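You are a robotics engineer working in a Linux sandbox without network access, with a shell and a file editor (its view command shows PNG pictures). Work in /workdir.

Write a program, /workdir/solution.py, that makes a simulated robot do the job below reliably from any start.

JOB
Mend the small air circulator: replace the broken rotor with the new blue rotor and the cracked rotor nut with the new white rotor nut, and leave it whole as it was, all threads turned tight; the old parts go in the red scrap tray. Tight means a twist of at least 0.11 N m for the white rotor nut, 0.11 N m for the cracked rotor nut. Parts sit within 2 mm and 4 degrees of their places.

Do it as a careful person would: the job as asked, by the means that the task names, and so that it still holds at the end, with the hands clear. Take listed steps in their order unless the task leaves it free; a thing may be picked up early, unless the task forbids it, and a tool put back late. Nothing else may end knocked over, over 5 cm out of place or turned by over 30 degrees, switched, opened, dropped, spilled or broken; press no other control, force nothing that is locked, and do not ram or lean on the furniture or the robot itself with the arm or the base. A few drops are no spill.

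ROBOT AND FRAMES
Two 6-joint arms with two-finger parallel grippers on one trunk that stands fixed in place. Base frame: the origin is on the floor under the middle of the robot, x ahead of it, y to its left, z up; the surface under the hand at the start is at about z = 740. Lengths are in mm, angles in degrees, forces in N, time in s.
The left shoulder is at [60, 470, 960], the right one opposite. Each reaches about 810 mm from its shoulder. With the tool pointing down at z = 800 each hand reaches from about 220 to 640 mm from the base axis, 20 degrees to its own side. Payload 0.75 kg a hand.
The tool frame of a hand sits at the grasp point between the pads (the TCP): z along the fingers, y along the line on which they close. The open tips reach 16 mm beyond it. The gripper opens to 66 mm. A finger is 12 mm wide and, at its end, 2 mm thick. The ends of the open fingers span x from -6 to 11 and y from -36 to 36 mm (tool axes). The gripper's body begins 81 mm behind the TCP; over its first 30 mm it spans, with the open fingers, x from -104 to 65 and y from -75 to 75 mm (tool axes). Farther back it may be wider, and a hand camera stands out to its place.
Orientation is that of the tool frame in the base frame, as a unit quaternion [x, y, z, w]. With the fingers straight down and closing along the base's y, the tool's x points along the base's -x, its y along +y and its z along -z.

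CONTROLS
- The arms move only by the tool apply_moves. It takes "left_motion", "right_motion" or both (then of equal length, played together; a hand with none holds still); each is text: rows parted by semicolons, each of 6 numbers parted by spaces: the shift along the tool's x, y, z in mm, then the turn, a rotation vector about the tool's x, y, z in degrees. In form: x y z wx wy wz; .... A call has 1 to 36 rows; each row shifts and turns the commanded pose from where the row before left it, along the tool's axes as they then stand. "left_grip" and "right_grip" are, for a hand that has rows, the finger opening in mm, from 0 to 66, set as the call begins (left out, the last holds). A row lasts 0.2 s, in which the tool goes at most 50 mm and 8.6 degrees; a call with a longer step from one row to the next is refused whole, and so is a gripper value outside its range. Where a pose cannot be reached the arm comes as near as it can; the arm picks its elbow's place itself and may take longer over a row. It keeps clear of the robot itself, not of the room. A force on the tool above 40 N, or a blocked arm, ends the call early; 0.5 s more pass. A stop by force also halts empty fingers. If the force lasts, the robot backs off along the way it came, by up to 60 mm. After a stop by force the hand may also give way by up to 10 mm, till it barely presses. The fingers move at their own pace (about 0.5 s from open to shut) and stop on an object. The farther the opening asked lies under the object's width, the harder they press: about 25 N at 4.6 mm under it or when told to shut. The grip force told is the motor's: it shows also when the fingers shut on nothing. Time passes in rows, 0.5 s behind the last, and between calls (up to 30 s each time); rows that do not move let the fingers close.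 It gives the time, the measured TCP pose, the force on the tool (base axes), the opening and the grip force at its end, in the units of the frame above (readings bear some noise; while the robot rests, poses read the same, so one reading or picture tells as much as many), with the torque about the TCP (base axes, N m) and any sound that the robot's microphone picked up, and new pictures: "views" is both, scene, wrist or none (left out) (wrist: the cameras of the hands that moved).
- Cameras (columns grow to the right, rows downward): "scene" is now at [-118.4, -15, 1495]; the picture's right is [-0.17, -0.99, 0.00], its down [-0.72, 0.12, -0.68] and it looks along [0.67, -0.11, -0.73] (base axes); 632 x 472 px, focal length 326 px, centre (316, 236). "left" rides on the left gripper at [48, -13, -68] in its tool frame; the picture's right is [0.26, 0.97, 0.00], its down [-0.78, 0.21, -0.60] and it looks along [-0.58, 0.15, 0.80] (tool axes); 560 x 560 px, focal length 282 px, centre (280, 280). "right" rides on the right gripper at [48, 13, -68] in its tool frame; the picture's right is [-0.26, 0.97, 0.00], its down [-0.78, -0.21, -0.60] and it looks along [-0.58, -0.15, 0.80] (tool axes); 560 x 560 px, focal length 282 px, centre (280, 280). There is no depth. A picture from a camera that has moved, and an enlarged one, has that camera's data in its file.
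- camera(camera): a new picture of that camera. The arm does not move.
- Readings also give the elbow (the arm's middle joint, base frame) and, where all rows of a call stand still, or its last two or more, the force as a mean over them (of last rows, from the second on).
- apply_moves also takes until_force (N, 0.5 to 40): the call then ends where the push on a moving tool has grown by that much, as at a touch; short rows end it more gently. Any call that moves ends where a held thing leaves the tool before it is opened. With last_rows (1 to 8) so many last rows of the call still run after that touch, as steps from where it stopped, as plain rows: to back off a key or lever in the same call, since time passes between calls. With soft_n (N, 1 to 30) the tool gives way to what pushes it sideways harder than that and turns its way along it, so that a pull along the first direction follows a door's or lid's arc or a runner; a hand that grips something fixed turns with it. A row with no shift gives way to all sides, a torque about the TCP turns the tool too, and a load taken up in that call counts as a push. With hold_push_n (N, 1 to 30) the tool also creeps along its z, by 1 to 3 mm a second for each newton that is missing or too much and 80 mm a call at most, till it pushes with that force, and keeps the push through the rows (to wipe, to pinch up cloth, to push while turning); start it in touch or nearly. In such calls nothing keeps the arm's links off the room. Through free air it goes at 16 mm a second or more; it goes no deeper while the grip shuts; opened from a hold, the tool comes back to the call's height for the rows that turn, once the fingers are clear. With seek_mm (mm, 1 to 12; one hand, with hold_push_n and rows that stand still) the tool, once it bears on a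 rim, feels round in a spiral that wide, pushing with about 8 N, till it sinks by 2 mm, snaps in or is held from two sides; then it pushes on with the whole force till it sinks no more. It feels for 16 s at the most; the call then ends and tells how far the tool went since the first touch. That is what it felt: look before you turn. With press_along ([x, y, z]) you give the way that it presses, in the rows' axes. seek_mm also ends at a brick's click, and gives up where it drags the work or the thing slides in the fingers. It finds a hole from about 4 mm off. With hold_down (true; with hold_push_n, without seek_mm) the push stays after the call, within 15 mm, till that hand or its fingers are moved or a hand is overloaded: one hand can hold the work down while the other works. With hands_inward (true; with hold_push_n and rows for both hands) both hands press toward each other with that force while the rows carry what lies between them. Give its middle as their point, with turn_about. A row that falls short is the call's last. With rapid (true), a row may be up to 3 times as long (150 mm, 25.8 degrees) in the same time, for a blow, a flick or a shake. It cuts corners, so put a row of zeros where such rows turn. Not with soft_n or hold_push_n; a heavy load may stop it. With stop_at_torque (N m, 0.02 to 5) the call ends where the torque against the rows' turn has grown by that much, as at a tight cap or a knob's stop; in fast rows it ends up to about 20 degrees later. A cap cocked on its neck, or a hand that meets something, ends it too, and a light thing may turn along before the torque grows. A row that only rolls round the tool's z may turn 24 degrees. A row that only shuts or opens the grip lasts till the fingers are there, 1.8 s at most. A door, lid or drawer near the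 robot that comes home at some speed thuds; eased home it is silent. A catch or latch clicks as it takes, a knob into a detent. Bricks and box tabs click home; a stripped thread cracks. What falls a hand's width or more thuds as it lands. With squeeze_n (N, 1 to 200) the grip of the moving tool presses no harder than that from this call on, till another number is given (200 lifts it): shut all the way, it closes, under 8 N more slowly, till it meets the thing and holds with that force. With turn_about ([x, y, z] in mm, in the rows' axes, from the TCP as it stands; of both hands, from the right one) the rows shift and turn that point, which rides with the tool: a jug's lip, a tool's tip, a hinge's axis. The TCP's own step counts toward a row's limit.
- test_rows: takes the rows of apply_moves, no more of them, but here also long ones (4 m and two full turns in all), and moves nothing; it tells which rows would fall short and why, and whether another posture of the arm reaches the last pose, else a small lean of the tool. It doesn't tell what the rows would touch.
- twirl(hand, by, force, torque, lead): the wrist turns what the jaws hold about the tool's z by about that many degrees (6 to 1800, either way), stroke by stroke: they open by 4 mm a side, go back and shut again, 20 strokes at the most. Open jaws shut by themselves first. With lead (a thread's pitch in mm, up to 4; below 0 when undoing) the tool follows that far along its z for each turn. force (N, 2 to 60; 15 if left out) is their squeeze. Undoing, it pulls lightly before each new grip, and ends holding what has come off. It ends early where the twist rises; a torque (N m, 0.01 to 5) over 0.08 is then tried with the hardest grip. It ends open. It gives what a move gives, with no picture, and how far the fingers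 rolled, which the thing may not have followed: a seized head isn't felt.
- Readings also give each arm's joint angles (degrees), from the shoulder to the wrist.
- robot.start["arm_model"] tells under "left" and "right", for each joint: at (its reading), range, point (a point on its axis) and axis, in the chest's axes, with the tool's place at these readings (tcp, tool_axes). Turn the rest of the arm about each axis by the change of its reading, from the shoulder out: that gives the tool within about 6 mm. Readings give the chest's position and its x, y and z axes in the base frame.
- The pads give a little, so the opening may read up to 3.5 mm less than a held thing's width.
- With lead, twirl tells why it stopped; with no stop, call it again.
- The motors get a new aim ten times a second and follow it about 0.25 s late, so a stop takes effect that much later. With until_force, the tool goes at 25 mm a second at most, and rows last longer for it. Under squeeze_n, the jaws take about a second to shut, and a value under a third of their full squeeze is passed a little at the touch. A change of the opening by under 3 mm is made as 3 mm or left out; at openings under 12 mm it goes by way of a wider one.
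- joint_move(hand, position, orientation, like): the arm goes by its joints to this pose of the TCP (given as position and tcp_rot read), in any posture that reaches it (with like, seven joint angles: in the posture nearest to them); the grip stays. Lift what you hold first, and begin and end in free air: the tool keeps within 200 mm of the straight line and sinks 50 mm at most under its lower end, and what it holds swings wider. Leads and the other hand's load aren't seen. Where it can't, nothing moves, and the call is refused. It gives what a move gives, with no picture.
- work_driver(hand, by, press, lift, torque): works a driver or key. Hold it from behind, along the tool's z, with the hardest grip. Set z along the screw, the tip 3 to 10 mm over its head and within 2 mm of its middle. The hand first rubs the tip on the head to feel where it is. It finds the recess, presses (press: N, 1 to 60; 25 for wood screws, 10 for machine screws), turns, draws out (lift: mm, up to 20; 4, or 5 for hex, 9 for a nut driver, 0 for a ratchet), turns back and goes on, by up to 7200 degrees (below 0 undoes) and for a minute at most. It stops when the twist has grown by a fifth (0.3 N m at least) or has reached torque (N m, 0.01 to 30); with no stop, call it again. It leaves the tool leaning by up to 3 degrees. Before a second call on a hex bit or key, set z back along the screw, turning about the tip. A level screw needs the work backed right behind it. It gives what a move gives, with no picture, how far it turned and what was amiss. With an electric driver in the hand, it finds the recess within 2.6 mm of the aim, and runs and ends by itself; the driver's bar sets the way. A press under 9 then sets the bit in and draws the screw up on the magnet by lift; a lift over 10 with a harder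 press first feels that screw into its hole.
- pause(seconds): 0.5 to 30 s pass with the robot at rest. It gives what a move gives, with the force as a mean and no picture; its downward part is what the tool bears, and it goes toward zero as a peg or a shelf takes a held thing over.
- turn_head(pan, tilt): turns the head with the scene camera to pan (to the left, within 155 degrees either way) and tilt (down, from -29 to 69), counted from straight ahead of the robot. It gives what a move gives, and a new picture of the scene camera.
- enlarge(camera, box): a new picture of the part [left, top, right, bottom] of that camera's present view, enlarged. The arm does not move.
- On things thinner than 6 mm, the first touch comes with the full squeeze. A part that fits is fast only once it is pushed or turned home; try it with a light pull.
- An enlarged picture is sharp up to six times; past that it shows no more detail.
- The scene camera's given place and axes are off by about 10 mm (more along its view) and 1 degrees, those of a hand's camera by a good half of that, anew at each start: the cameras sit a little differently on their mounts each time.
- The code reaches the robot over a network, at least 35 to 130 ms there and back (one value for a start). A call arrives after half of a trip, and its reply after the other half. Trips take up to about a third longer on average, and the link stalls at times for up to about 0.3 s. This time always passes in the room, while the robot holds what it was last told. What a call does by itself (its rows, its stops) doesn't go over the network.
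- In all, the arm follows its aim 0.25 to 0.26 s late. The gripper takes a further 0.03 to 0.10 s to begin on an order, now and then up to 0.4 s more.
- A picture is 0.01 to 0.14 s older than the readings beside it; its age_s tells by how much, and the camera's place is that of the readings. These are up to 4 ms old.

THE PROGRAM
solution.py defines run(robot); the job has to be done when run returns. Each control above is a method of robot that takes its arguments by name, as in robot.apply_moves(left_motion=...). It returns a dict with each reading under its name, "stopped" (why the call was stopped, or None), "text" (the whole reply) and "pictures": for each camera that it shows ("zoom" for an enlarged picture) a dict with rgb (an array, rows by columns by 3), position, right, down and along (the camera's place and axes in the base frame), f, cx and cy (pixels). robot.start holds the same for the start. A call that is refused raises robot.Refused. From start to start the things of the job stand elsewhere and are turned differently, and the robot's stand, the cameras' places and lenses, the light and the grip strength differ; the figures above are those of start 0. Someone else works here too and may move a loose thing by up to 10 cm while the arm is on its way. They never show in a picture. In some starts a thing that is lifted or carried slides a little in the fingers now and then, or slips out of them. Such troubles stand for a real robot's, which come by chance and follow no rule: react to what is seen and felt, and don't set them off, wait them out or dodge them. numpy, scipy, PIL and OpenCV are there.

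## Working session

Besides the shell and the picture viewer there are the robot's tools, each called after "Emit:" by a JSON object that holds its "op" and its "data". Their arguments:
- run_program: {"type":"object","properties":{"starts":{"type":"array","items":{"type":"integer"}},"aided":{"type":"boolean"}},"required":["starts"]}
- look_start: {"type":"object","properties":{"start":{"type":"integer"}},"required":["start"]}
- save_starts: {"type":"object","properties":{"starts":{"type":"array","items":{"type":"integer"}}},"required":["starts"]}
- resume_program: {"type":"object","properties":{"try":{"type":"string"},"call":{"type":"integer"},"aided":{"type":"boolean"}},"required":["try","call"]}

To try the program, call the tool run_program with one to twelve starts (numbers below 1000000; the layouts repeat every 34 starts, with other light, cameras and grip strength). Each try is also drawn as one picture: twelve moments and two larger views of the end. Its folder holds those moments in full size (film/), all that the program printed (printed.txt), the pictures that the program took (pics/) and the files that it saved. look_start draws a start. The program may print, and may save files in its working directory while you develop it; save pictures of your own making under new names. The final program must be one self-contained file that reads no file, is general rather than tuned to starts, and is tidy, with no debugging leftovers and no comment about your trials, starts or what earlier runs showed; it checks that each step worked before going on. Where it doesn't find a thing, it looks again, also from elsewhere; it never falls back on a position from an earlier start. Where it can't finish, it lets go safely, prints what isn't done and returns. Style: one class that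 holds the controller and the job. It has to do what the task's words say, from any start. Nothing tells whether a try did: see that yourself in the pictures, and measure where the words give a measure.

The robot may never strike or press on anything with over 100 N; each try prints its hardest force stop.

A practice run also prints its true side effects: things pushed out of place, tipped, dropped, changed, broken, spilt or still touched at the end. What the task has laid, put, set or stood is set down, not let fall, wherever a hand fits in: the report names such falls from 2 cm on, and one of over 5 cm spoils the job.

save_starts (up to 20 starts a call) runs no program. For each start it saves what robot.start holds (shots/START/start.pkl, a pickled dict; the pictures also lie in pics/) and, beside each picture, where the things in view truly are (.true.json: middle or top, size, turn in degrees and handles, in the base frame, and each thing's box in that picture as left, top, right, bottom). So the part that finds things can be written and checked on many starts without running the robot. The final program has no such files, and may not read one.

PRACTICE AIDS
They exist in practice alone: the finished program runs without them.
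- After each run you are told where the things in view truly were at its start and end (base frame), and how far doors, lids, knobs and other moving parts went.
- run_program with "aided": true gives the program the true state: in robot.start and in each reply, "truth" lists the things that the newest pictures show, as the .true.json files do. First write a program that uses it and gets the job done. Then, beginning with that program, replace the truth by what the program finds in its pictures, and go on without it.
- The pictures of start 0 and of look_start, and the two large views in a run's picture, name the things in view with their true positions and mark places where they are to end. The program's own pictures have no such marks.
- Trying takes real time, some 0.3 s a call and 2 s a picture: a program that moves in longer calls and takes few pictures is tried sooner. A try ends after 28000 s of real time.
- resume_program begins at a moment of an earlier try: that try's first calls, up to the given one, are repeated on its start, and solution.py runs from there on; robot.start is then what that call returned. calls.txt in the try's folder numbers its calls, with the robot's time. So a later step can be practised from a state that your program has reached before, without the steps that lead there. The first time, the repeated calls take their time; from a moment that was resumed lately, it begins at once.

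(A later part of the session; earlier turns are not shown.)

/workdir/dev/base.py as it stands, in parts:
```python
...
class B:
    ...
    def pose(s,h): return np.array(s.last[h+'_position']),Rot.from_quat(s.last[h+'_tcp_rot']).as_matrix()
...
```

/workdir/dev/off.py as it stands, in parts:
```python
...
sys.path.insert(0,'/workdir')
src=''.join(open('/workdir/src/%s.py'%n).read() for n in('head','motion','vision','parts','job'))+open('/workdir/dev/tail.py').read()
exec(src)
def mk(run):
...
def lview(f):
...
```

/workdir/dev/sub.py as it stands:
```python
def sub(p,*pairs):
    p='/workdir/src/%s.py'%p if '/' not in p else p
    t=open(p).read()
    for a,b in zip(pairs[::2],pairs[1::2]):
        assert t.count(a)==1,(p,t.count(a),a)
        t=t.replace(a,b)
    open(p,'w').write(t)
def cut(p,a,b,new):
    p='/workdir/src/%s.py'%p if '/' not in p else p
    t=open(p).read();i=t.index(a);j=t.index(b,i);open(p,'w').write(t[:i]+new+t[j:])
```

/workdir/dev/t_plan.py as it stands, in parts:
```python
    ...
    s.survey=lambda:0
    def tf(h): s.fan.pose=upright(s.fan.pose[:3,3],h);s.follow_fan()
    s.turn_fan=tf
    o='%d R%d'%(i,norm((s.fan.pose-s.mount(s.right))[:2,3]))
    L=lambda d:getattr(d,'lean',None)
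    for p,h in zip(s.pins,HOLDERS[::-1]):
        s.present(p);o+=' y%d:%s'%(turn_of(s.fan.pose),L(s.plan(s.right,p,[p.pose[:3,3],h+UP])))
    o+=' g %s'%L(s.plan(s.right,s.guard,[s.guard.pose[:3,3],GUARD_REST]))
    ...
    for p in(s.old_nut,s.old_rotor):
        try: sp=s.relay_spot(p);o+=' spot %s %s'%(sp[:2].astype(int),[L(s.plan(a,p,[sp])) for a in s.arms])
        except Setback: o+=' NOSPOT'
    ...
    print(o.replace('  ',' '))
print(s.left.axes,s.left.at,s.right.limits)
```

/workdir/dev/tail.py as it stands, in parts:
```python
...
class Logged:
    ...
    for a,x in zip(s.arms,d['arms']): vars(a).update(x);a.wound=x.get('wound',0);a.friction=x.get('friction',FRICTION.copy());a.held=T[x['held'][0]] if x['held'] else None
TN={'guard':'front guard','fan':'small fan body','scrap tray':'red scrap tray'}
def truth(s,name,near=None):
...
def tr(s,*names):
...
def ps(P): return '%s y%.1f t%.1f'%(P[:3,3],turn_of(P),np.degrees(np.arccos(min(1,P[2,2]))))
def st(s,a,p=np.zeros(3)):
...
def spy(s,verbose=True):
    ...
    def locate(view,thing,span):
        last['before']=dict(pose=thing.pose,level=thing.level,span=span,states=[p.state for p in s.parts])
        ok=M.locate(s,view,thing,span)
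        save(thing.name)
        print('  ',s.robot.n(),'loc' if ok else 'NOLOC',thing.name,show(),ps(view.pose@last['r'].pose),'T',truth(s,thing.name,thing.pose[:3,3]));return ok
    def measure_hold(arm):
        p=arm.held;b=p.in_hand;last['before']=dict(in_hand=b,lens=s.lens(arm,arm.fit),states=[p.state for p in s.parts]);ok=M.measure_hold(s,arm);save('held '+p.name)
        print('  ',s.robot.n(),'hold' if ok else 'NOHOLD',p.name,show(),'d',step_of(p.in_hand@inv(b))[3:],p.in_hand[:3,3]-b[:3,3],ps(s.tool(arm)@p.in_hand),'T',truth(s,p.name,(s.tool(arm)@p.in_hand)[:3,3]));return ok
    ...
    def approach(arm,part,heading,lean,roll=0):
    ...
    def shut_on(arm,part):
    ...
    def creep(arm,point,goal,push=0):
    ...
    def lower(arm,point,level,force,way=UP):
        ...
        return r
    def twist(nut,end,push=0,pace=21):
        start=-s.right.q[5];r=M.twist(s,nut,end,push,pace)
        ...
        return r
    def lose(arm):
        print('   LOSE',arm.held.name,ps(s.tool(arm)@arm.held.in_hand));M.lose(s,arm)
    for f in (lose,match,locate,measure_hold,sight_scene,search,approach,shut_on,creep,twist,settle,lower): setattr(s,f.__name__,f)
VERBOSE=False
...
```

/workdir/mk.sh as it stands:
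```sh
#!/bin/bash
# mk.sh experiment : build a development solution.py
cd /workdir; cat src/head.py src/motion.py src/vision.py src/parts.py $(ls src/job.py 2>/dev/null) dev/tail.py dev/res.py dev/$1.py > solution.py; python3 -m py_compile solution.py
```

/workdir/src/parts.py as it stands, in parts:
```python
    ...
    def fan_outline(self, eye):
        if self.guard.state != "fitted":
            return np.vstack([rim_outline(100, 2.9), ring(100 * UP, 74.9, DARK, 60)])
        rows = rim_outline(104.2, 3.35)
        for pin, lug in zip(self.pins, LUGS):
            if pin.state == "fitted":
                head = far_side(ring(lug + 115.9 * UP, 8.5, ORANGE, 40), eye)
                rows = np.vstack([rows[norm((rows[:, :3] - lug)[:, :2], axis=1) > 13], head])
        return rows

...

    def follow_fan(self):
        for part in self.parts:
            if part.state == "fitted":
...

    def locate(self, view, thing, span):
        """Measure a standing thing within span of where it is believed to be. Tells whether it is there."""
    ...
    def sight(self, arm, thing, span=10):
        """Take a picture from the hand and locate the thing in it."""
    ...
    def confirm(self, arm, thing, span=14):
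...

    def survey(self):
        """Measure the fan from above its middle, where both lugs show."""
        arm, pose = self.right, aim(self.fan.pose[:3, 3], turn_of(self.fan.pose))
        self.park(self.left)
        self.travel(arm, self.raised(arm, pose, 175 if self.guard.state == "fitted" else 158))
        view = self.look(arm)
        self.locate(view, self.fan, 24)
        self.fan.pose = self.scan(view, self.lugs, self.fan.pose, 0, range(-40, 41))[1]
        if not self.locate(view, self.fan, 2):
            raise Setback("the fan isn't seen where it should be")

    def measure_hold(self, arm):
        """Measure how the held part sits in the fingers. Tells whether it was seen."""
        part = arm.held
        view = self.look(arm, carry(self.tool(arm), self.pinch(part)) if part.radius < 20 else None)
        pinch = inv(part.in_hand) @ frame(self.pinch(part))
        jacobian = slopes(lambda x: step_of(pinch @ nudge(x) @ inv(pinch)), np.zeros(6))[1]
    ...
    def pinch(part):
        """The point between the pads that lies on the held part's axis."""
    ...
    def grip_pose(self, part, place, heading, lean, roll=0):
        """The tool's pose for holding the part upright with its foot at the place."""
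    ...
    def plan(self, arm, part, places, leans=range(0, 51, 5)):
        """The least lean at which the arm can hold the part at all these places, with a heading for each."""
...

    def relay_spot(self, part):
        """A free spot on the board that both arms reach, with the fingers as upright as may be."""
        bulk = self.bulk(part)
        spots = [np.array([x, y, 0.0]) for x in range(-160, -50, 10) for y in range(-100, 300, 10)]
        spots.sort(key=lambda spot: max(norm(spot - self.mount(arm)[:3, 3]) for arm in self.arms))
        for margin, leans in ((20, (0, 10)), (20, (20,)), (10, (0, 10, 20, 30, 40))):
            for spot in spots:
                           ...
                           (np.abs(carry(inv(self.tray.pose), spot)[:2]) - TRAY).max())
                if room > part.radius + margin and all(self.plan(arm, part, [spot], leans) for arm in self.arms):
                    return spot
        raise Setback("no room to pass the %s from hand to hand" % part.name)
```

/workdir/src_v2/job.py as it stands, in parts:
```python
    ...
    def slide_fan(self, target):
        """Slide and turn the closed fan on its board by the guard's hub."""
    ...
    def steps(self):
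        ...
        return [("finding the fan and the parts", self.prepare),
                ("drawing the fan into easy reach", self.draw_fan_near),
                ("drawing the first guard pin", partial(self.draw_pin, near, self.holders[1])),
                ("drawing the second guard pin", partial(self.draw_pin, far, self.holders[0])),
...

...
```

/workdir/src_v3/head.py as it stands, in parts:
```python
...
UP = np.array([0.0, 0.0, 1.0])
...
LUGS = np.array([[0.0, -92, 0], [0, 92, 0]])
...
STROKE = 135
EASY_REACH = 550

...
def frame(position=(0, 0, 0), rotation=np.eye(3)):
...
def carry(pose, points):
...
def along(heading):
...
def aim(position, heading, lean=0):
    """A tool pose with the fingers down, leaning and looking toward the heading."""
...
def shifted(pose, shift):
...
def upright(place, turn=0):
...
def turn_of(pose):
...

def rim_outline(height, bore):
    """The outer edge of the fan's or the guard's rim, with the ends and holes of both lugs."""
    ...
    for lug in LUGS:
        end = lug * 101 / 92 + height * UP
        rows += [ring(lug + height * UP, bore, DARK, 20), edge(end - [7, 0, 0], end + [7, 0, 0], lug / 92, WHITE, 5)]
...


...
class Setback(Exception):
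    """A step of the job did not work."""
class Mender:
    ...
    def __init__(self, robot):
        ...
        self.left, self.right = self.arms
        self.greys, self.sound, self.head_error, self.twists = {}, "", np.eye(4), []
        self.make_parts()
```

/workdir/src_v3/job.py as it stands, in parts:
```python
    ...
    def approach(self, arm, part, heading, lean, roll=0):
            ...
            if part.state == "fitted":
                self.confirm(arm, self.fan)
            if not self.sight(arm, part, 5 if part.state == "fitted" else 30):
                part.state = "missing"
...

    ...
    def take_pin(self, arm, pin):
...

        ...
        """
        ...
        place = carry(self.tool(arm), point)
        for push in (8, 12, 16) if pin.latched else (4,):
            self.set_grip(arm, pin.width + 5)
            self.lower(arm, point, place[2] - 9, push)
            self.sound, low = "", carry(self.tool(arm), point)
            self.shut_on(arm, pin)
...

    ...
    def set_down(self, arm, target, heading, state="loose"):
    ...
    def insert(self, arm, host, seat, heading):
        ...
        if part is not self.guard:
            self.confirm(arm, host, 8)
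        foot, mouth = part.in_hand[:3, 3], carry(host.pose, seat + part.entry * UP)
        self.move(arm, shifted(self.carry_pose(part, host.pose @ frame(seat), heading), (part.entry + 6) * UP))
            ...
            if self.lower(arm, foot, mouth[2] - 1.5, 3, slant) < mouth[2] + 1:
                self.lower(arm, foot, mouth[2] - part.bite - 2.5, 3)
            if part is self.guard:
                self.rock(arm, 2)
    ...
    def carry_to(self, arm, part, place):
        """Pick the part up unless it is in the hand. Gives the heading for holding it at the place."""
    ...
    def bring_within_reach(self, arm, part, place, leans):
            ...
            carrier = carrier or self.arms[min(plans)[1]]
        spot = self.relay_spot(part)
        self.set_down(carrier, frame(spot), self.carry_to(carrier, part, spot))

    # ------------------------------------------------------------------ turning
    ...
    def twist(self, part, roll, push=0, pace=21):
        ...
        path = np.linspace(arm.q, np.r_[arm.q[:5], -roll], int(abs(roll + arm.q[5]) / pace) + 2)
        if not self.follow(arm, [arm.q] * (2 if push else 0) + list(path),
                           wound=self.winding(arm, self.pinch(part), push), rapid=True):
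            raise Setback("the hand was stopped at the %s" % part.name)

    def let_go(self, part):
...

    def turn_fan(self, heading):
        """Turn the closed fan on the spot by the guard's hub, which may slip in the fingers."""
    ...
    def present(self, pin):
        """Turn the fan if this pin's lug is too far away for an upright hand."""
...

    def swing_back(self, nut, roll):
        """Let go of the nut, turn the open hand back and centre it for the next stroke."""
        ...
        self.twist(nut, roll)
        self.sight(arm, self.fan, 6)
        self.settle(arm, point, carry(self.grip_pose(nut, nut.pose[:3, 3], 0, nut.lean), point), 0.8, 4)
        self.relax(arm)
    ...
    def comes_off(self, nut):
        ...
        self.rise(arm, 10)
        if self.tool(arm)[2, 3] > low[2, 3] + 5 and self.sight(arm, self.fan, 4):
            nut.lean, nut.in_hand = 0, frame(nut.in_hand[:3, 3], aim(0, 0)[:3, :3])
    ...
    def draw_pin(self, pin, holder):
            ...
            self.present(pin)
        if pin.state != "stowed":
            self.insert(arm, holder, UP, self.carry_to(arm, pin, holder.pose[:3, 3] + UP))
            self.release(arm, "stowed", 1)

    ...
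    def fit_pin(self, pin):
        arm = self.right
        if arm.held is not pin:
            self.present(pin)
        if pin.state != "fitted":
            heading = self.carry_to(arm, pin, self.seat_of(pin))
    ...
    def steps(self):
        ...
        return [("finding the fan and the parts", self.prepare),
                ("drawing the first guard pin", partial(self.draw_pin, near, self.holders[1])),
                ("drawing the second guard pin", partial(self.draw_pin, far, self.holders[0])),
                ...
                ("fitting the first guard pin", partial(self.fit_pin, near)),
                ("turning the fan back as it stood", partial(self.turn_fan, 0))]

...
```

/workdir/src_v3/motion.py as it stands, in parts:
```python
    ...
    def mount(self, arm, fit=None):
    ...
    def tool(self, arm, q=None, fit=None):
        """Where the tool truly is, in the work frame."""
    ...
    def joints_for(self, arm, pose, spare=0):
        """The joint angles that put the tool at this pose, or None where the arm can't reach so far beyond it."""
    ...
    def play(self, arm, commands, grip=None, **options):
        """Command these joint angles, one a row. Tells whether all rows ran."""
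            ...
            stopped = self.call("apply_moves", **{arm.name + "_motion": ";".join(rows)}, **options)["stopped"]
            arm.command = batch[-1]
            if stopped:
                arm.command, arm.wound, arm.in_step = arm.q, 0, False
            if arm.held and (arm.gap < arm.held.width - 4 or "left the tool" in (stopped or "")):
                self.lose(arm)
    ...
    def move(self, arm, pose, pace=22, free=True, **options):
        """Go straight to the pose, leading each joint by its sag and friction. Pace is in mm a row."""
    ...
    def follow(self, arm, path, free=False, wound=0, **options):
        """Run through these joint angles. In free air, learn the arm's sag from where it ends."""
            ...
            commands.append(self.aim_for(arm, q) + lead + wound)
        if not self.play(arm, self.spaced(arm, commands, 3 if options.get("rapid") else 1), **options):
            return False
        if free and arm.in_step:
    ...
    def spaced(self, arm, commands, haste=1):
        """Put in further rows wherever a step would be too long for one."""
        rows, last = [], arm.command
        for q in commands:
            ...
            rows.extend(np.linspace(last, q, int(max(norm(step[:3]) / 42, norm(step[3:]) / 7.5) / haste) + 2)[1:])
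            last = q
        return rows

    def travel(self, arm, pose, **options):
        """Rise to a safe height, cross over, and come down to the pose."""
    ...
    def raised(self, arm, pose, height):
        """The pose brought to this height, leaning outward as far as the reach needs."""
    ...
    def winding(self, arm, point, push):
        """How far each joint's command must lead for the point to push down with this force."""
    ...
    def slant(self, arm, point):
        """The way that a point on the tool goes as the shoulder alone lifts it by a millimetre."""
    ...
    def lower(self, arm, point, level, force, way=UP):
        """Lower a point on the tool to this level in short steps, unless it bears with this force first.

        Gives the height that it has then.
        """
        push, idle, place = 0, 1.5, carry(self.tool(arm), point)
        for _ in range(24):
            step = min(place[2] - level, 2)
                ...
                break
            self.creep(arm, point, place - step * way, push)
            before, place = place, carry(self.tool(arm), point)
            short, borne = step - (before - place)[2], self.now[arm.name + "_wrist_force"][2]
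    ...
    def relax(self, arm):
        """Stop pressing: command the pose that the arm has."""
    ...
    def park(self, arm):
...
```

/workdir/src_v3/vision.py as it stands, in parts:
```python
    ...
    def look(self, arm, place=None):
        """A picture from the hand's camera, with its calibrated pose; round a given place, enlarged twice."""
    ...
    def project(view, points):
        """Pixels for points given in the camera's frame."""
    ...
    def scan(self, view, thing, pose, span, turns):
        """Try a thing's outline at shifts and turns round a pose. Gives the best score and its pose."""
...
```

View /workdir/pics/m.png

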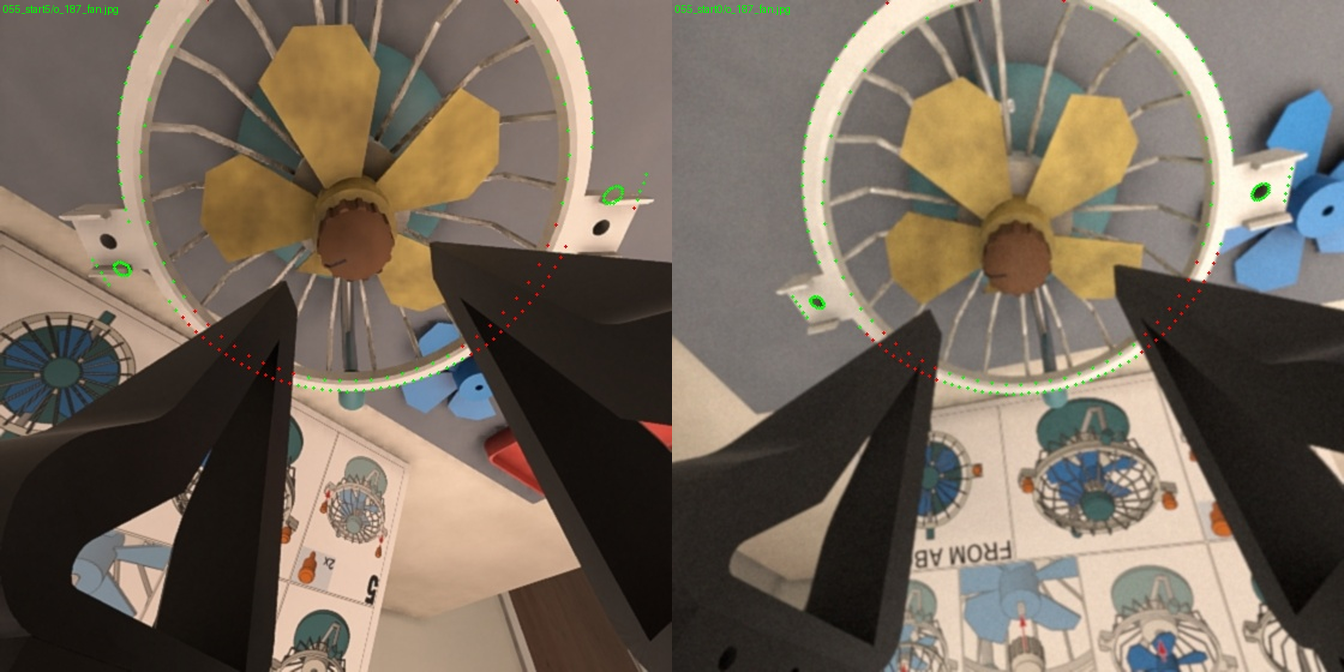

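```bash
cd /workdir && cat > /tmp/t.py <<'EOF'
exec(open('/workdir/dev/off.py').read())
s,L=mk('055_start5');D,v=lview('runs/055_start5/o_187.pkl')
for p,x in zip(s.parts,D['before']['states']): p.state=x
s.fan.pose=upright([0,0,0],41)
print(s.locate(v,s.rim,60),ps(s.fan.pose))
P=s.fan.pose
print([ (t+41,round(s.scan(v,s.lugs,P,0,[t])[0],2)) for t in range(-6,18)])
im=np.clip(v.image*D['grey'],0,255)[...,::-1].astype(np.uint8).copy();im[v.hidden>0]//=2
im=cv2.resize(im,None,fx=2,fy=2)
for u in s.project(v,carry(inv(v.pose)@P,s.lugs.outline(0)[:,:3])): cv2.circle(im,(int(2*u[0]),int(2*u[1])),1,(0,255,0),-1)
cv2.imwrite('pics/m.png',im[200:700])
EOF
python3 /tmp/t.py
```

```text
True [ 4.8 -5.  -0.1] y41.0 t0.1
[(35, np.float64(0.07)), (36, np.float64(0.06)), (37, np.float64(0.05)), (38, np.float64(0.06)), (39, np.float64(0.03)), (40, np.float64(0.22)), (41, np.float64(0.45)), (42, np.float64(0.45)), (43, np.float64(0.23)), (44, np.float64(-0.01)), (45, np.float64(-0.04)), (46, np.float64(0.01)), (47, np.float64(0.27)), (48, np.float64(0.47)), (49, np.float64(0.44)), (50, np.float64(0.05)), (51, np.float64(-0.07)), (52, np.float64(-0.03)), (53, np.float64(0.03)), (54, np.float64(0.02)), (55, np.float64(0.02)), (56, np.float64(0.02)), (57, np.float64(-0.01)), (58, np.float64(-0.02))]
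```

View /workdir/pics/m.png

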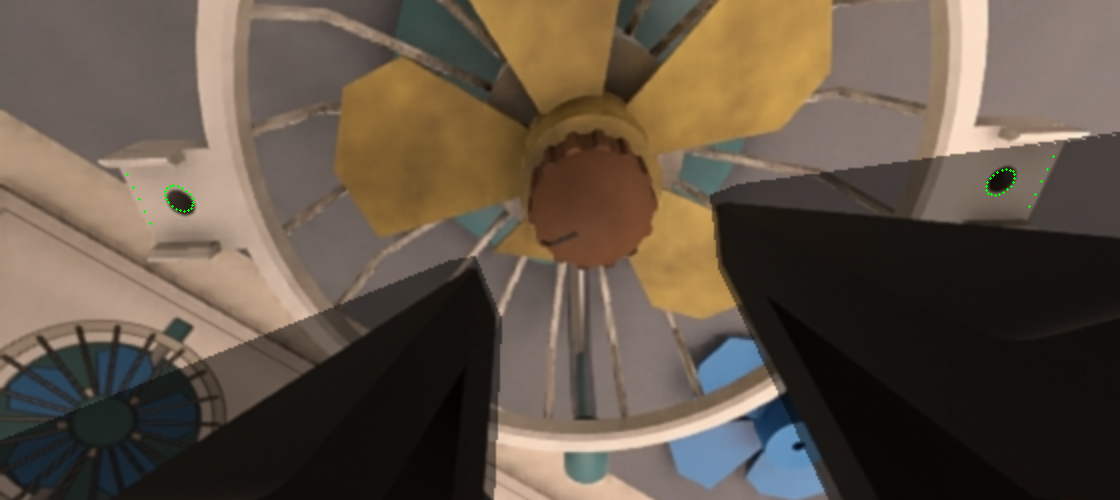

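```bash
cd /workdir && cat > /tmp/t.py <<'EOF'
exec(open('/workdir/dev/off.py').read())
ims=[]
for run,n,y in (('053_start9',49,0),('055_start9',176,0)):
    s,L=mk(run);D,v=lview('runs/%s/o_%03d.pkl'%(run,n))
    for p,x in zip(s.parts,D['before']['states']): p.state=x
    s.fan.pose=upright([0,0,0],y)
    print(s.locate(v,s.rim,60),ps(s.fan.pose),v.pose[:3,3])
    P=s.scan(v,s.lugs,s.fan.pose,0,range(-60,61))[1]
    im=np.clip(v.image*D['grey'],0,255)[...,::-1].astype(np.uint8).copy();im[v.hidden>0]//=2
    for u in s.project(v,carry(inv(v.pose)@P,s.lugs.outline(v.pose[:3,3])[:,:3])): cv2.circle(im,(int(u[0]),int(u[1])),1,(0,255,0),-1)
    ims.append(im[:400])
cv2.imwrite('pics/m.png',np.hstack(ims))
EOF
python3 /tmp/t.py
```

```text
True [-0.2  0.4 -0.1] y-0.0 t0.0 [-37.6  13.4 242.2]
True [-0.4  0.3  0.2] y0.0 t0.1 [-38.1   4.2 224.4]
```

View /workdir/pics/m.png

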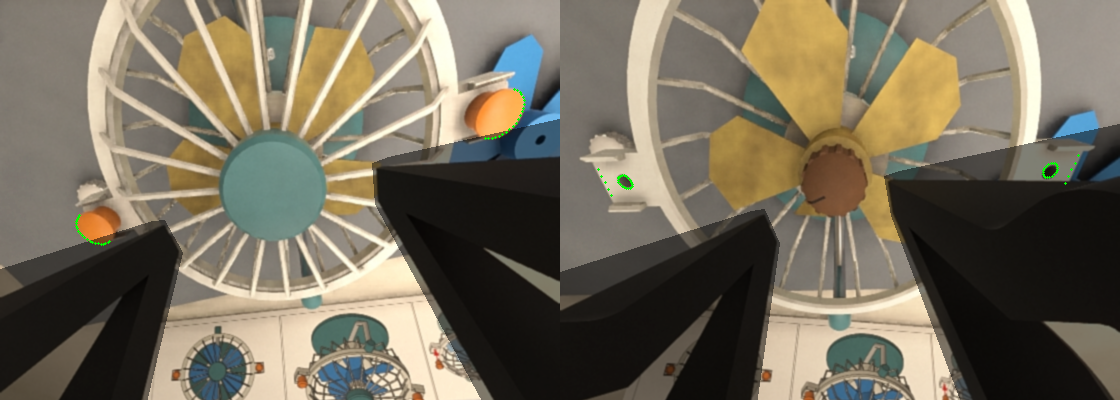

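```bash
cd /workdir && cat > /tmp/e2.py <<'EOF'
exec(open('/workdir/dev/sub.py').read())
sub('head','EASY_REACH = 550','EASY_REACH = 556',
'def rim_outline(height, bore):','def rim_outline(height, bore, reach=101):','end = lug * 101 / 92 + height * UP','end = lug * reach / 92 + height * UP')
sub('parts','rim_outline(100, 2.9)','rim_outline(100, 2.9, 102)')
cut('parts','    def survey(self):','    def measure_hold(','''    def survey(self):
        """Measure the fan from above its middle: its place by the rim, then its turn by the lugs."""
        arm, fan = self.right, self.fan
        self.park(self.left)
        for _ in range(4):
            heading = turn_of(fan.pose)
            pose = aim(fan.pose[:3, 3] + 8 * along(heading), heading)
            self.travel(arm, self.raised(arm, pose, 175 if self.guard.state == "fitted" else 158), grip=66)
            view = self.look(arm)
            if self.locate(view, self.rim, 60):
                score, fan.pose = self.scan(view, self.lugs, fan.pose, 0, np.arange(-60, 110) - heading)
                if score > (0.35 if abs(turn_of(fan.pose) - heading) < 4 else 0.7) and self.locate(view, fan, 2):
                    return
        raise Setback("the fan isn't seen where it should be")

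''')
sub('motion','''            arm.command = batch[-1]
            if stopped:
''','''            arm.command, self.stop = batch[-1], stopped or ""
            if stopped:
''','''"left the tool" in (stopped or "")''','''"left the tool" in self.stop''',
'''        if not self.play(arm, self.spaced(arm, commands, 3 if options.get("rapid") else 1), **options):
''','''        if not self.play(arm, self.spaced(arm, commands, 3 if options.get("rapid") else 1), **options):
''',
'''        """Put in further rows wherever a step would be too long for one."""
''','''        """Put in further rows wherever a step would be too long for one, and two in which the arm comes to rest."""
''','''            last = q
        return rows
''','''            last = q
        return rows + [last, last]
''',
'''        push, idle, place = 0, 1.5, carry(self.tool(arm), point)
''','''        push, idle = 0, 1.5
        start = place = carry(self.tool(arm), point)
''','''            self.creep(arm, point, place - step * way, push)
''','''            self.creep(arm, point, start + (place - start)[2] * way - step * self.slant(arm, point), push)
''','''        """Lower a point on the tool to this level in short steps, unless it bears with this force first.

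        Gives the height that it has then.
''','''        """Lower a point on the tool to this level in short steps, unless it bears with this force first.

        The shoulder makes each step, and the wrist keeps to the way. Gives the height reached.
''')
sub('head','''        self.greys, self.sound, self.head_error, self.twists = {}, "", np.eye(4), []
''','''        self.greys, self.head_error, self.twists = {}, np.eye(4), []
        self.sound = self.stop = ""
''')
sub('job','''                self.confirm(arm, self.fan)
            if not self.sight(arm, part, 5 if''','''                self.confirm(arm, self.host_of(part))
            if not self.sight(arm, part, 5 if''',
'''            self.confirm(arm, host, 8)
''','''            self.confirm(arm, self.host_of(part) if host is self.fan else host, 8)
''','''        self.sight(arm, self.fan, 6)
''','''        self.sight(arm, self.rim, 6)
''','self.sight(arm, self.fan, 4):','self.sight(arm, self.rim, 4):',
'''                self.lower(arm, foot, mouth[2] - part.bite - 2.5, 3)
''','''                self.lower(arm, foot, mouth[2] - part.bite - 2.5, 5 if part in self.pins else 3)
''',
'''            self.lower(arm, point, place[2] - 9, push)
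            self.sound, low''','''            self.lower(arm, point, place[2] - 9 if pin.latched else pin.level + 16.4, push)
            if not pin.latched:
                self.relax(arm)
            self.sound, low''','if pin.latched else (4,):','if pin.latched else (3,):',
'''        if not self.follow(arm, [arm.q] * (2 if push else 0) + list(path),
                           wound=self.winding(arm, self.pinch(part), push), rapid=True):
            raise Setback("the hand was stopped at the %s" % part.name)
''','''        self.follow(arm, [arm.q] * (2 if push else 0) + list(path), wound=self.winding(arm, self.pinch(part), push),
                    rapid=True)
        if self.stop and "left the tool" not in self.stop:
            raise Setback("the hand was stopped at the %s" % part.name)
''')
sub('parts','''    def follow_fan(self):
''','''    def host_of(self, part):
        """What to look at for a part's seat: off the shaft, the fan's turn matters too."""
        return self.fan if part in self.pins else self.rim

    def follow_fan(self):
''')
cut('job','    def turn_fan(self, heading):','    def swing_back(','''    def slide_fan(self, target, effort):
        """Turn and slide the closed fan toward the target by the guard's hub, which may slip in the fingers.

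        The fan slides only while it turns, and more easily when the hand bears part of its weight.
        """
        arm, guard, start = self.right, self.guard, self.fan.pose
        shift, turn = (target - start)[:3, 3] * [1, 1, 0], turn_of(target) - turn_of(start)
        turn += np.copysign(2, turn)
        swing = np.copysign(max(0.8 * norm(shift) - abs(turn), 0) / 2, turn)
        legs = [(0.6, turn + swing), (1, turn)] if abs(swing) > 3 else [(1, turn)]
        heading = self.azimuth(arm, target[:3, 3]) - (turn + swing) / 2
        for lean in range(0, 31, 2):
            poses = [self.grip_pose(guard, guard.pose[:3, 3] + share * shift, heading + angle, lean)
                     for share, angle in [(0, 0)] + legs]
            if all(self.joints_for(arm, pose, 10) is not None for pose in poses):
                break
        self.approach(arm, guard, heading, lean)
        self.shut_on(arm, guard)
        start, self.sound = upright(self.fan.pose[:3, 3], turn_of(self.fan.pose)), ""
        grip = inv(start) @ self.tool(arm)
        for share, angle in legs:
            self.move(arm, shifted(start @ upright(2 * UP, angle) @ grip, share * shift), pace=4, free=False,
                      wound=self.winding(arm, self.pinch(guard), -effort))
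        self.fan.pose = self.tool(arm) @ inv(grip)
        self.fan.pose = upright(self.fan.pose[:3, 3] * [1, 1, 0], turn_of(self.fan.pose))
        self.let_go(guard)
        self.survey()

    def lug_reach(self, pose):
        """How far the farther lug is from the right shoulder with the fan at this pose."""
        return norm((carry(pose, LUGS) - self.mount(self.right)[:3, 3])[:, :2], axis=1).max()

    def draw_fan_near(self):
        """Turn and slide the fan, no more than needed, till an upright hand reaches both lugs."""
        azimuth = self.azimuth(self.right, np.zeros(3))
        poses = (upright(-distance * along(azimuth), share * azimuth)
                 for distance in range(0, 100, 4) for share in np.linspace(0, 1, 11))
        target = next(pose for pose in poses if self.lug_reach(pose) < EASY_REACH)
        for effort in (4, 4.5, 5, 5.5, 6, 6):
            if self.lug_reach(self.fan.pose) < EASY_REACH + 11:
                return
            self.slide_fan(target, effort)
        if self.lug_reach(self.fan.pose) > EASY_REACH + 25:
            raise Setback("the fan doesn't slide on its board")

    def put_fan_back(self):
        for effort in (4, 4.5, 5, 5.5, 6):
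            if norm(self.fan.pose[:2, 3]) < 15 and abs(turn_of(self.fan.pose)) < 8:
                return
            self.slide_fan(frame(), effort)
        if norm(self.fan.pose[:2, 3]) > 35 or abs(turn_of(self.fan.pose)) > 20:
            raise Setback("the fan doesn't slide back to its place")

''')
sub('job','''        if pin.state == "fitted":
            self.present(pin)
''','','''        if arm.held is not pin:
            self.present(pin)
''','','''                ("drawing the first guard pin",''','''                ("drawing the fan into easy reach", self.draw_fan_near),
                ("drawing the first guard pin",''','''("turning the fan back as it stood", partial(self.turn_fan, 0))''','''("putting the fan back as it stood", self.put_fan_back)''')
sub('/workdir/dev/tail.py',"TN={'guard':'front guard',","TN={'guard':'front guard',\"fan's rim\":'small fan body',",
"'T',truth(s,thing.name,thing.pose[:3,3]));return ok","'T',truth(s,thing.name,(s.fan if thing is s.rim else thing).pose[:3,3]));return ok",
"    def lose(arm):","""    def slide_fan(target,effort):
        print('  ',s.robot.n(),'slide',ps(s.fan.pose),'->',ps(target),effort);M.slide_fan(s,target,effort)
    def let_go(part):
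        if part is s.guard: print('   slid',st(s,s.right,s.pinch(part)),tr(s,'fan','guard'))
        M.let_go(s,part)
    def lose(arm):""","for f in (lose,","for f in (slide_fan,let_go,lose,")
sub('/workdir/dev/t_plan.py','''    def tf(h): s.fan.pose=upright(s.fan.pose[:3,3],h);s.follow_fan()
    s.turn_fan=tf
''','''    def tf(t,e): s.fan.pose=t;s.follow_fan()
    s.slide_fan=tf;s.park=lambda a:0
''','''        s.present(p);o+=' y%d:%s'%(turn_of(s.fan.pose),L(''','''        o+=' %s'%(L(''','''    L=lambda d:''','''    s.draw_fan_near();o+=' d%d y%d'%(norm(s.fan.pose[:2,3]),turn_of(s.fan.pose))
    L=lambda d:''','print(s.left.axes,s.left.at,s.right.limits)','')
EOF
python3 /tmp/e2.py && time python3 dev/t_plan.py
```

```text
0 R472 d0 y0 0 0 g 0 sw0 spot [-160 230] [0, 0] spot [-160 190] [0, 0] | direct 10 h0 | direct 0 h105
1 R527 d0 y37 0 0 g 0 sw0 spot [-160  80] [0, 0] spot [-160  80] [0, 0] | relay [0, None] | direct 0 h-105
2 R499 d0 y0 0 0 g 0 sw0 spot [-160 180] [0, 0] spot [-160 180] [0, 0] | direct 20 h0 | direct 0 h0
3 R459 d0 y0 0 0 g 0 sw0 spot [-160 180] [0, 0] spot [-160 180] [0, 0] | direct 10 h0 | direct 0 h0
4 R516 d0 y0 0 0 g 0 sw0 spot [-160 230] [0, 0] spot [-160 190] [5, 0] | relay [None, 25] | direct 0 h-15
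5 R529 d0 y27 0 0 g 0 sw0 spot [-160 130] [0, 0] spot [-160 130] [0, 0] | relay [15, 30] | direct 0 h15
6 R527 d0 y37 0 0 g 0 sw0 spot [-160  80] [0, 0] spot [-160  80] [0, 0] | relay [0, None] | direct 0 h0
7 R597 d52 y46 0 15 g 0 sw0 spot [-160  30] [5, 10] spot [-160 110] [0, 10] | relay [0, None] | direct 0 h-30
8 R529 d0 y27 0 0 g 0 sw0 spot [-160 130] [0, 0] spot [-160  70] [5, 0] | relay [15, 30] | direct 0 h30
9 R459 d0 y0 0 0 g 0 sw0 spot [-160 180] [0, 0] spot [-160 180] [0, 0] | direct 10 h0 | direct 0 h-120
10 R529 d0 y27 0 0 g 0 sw0 spot [-160 130] [0, 0] spot [-160 130] [0, 0] | relay [15, 30] | direct 0 h30
11 R491 d0 y0 0 0 g 0 sw0 spot [-160 130] [0, 0] spot [-160  90] [0, 0] | direct 10 h0 | direct 0 h30
12 R516 d0 y0 0 0 g 0 sw0 spot [-160 230] [0, 0] spot [-160 190] [5, 0] | relay [None, 25] | direct 0 h-75
13 R527 d0 y37 0 0 g 0 sw0 spot [-160  80] [0, 0] spot [-160  80] [0, 0] | relay [0, None] | direct 0 h-15
14 R429 d0 y0 0 0 g 0 sw0 spot [-160 230] [0, 0] spot [-160 190] [0, 0] | direct 0 h45 | direct 0 h15
15 R527 d0 y37 0 0 g 0 sw0 spot [-160  80] [0, 0] spot [-160  80] [0, 0] | relay [0, None] | direct 0 h0
16 R529 d0 y27 0 0 g 0 sw0 spot [-160 130] [0, 0] spot [-160 130] [0, 0] | relay [15, 30] | direct 0 h-15
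17 R541 d0 y28 0 0 g 0 sw0 spot [-160 180] [0, 0] spot [-160 180] [0, 0] | relay [35, 35] | direct 0 h90
18 R529 d0 y27 0 0 g 0 sw0 spot [-160 130] [0, 0] spot [-160 130] [0, 0] | relay [15, 30] | direct 0 h15
19 R527 d0 y37 0 0 g 0 sw0 spot [-160  80] [0, 0] spot [-160  80] [0, 0] | relay [0, None] | direct 0 h0
20 R562 d16 y43 0 0 g 0 sw0 spot [-160  80] [0, 0] spot [-160 100] [0, 0] | relay [0, 40] | direct 5 h-30
21 R459 d0 y0 0 0 g 0 sw0 spot [-160 180] [0, 0] spot [-160 180] [0, 0] | direct 10 h0 | direct 0 h30
22 R541 d0 y28 0 0 g 0 sw0 spot [-160 180] [0, 0] spot [-160 180] [0, 0] | relay [35, 35] | direct 0 h75
23 R459 d0 y0 0 0 g 0 sw0 spot [-160 180] [0, 0] spot [-160 180] [0, 0] | direct 10 h0 | direct 10 h0
24 R499 d0 y0 0 0 g 0 sw0 spot [-160 180] [0, 0] spot [-160 180] [0, 0] | direct 20 h0 | direct 0 h15
25 R527 d0 y37 0 0 g 0 sw0 spot [-160  80] [0, 0] spot [-160  80] [0, 0] | relay [0, None] | direct 0 h30
26 R597 d52 y46 0 0 g 0 sw0 spot [-160  30] [5, 10] spot [-160 110] [0, 10] | relay [0, None] | direct 5 h90
27 R529 d0 y27 0 0 g 0 sw0 spot [-160 130] [0, 0] spot [-160 130] [0, 0] | relay [15, 30] | direct 0 h29
28 R562 d16 y43 0 0 g 0 sw0 spot [-160  80] [0, 0] spot [-160 100] [0, 0] | relay [10, None] | direct 5 h75
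29 R527 d0 y37 0 0 g 0 sw0 spot [-160  80] [0, 0] spot [-160  80] [0, 0] | relay [0, None] | direct 0 h0
30 R584 d36 y29 0 0 g 0 sw0 spot [-160 180] [5, 0] spot [-160 180] [5, 5] | relay [35, 35] | direct 5 h75
31 R569 d24 y36 0 0 g 0 sw0 spot [-160 130] [0, 0] spot [-160 100] [5, 0] | relay [10, 30] | direct 0 h0
32 R529 d0 y27 0 0 g 0 sw0 spot [-160 130] [0, 0] spot [-160 130] [0, 0] | relay [15, 30] | direct 0 h0
33 R597 d52 y46 0 0 g 0 sw0 spot [-160  80] [0, 0] spot [-160 130] [0, 15] | relay [0, None] | direct 10 h-45
real	0m6.472s
user	0m6.489s
sys	0m0.090s
```

```bash
cd /workdir && cat > /tmp/e3.py <<'EOF'
exec(open('/workdir/dev/sub.py').read())
sub('parts','''    def relay_spot(self, part):
        """A free spot on the board that both arms reach, with the fingers as upright as may be."""
''','''    def free_spot(self, part, arms):
        """A free spot on the board that these arms reach, with the fingers as upright as may be."""
''','for arm in self.arms))\n        for margin','for arm in arms))\n        for margin',
'[spot], leans) for arm in self.arms):','[spot], leans) for arm in arms):',
'"no room to pass the %s from hand to hand"','"there is no room to set the %s down"')
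sub('job','''        spot = self.relay_spot(part)
        self.set_down(carrier, frame(spot), self.carry_to(carrier, part, spot))
''','''        self.set_aside(carrier, part, self.arms)

    def set_aside(self, arm, part, arms):
        spot = self.free_spot(part, arms)
        self.set_down(arm, frame(spot), self.carry_to(arm, part, spot))

    def make_room(self, pin, holder):
        """Move the white nut away if it leaves an upright hand no room at the holder."""
        arm, nut = self.right, self.new_nut
        if arm.held is nut or not arm.held and nut.state == "loose" and not self.plan(arm, pin, [holder.pose[:3, 3]], [0]):
            self.set_aside(arm, nut, [arm])
''','''        if pin.state != "stowed":
''','''        if pin.state != "stowed":
            self.make_room(pin, holder)
''')
sub('/workdir/dev/t_plan.py','s.relay_spot(p)','s.free_spot(p,s.arms)',"    L=lambda d:","    if i==7: print(s.free_spot(s.new_nut,[s.right]))\n    L=lambda d:")
EOF
python3 /tmp/e3.py && python3 dev/t_plan.py | sed -n 8,9p && ./mk.sh y2
```

```text
[-160.   70.    0.]
7 R597 d52 y46 0 15 g 0 sw0 spot [-160  30] [5, 10] spot [-160 110] [0, 10] | relay [0, None] | direct 0 h-30
```

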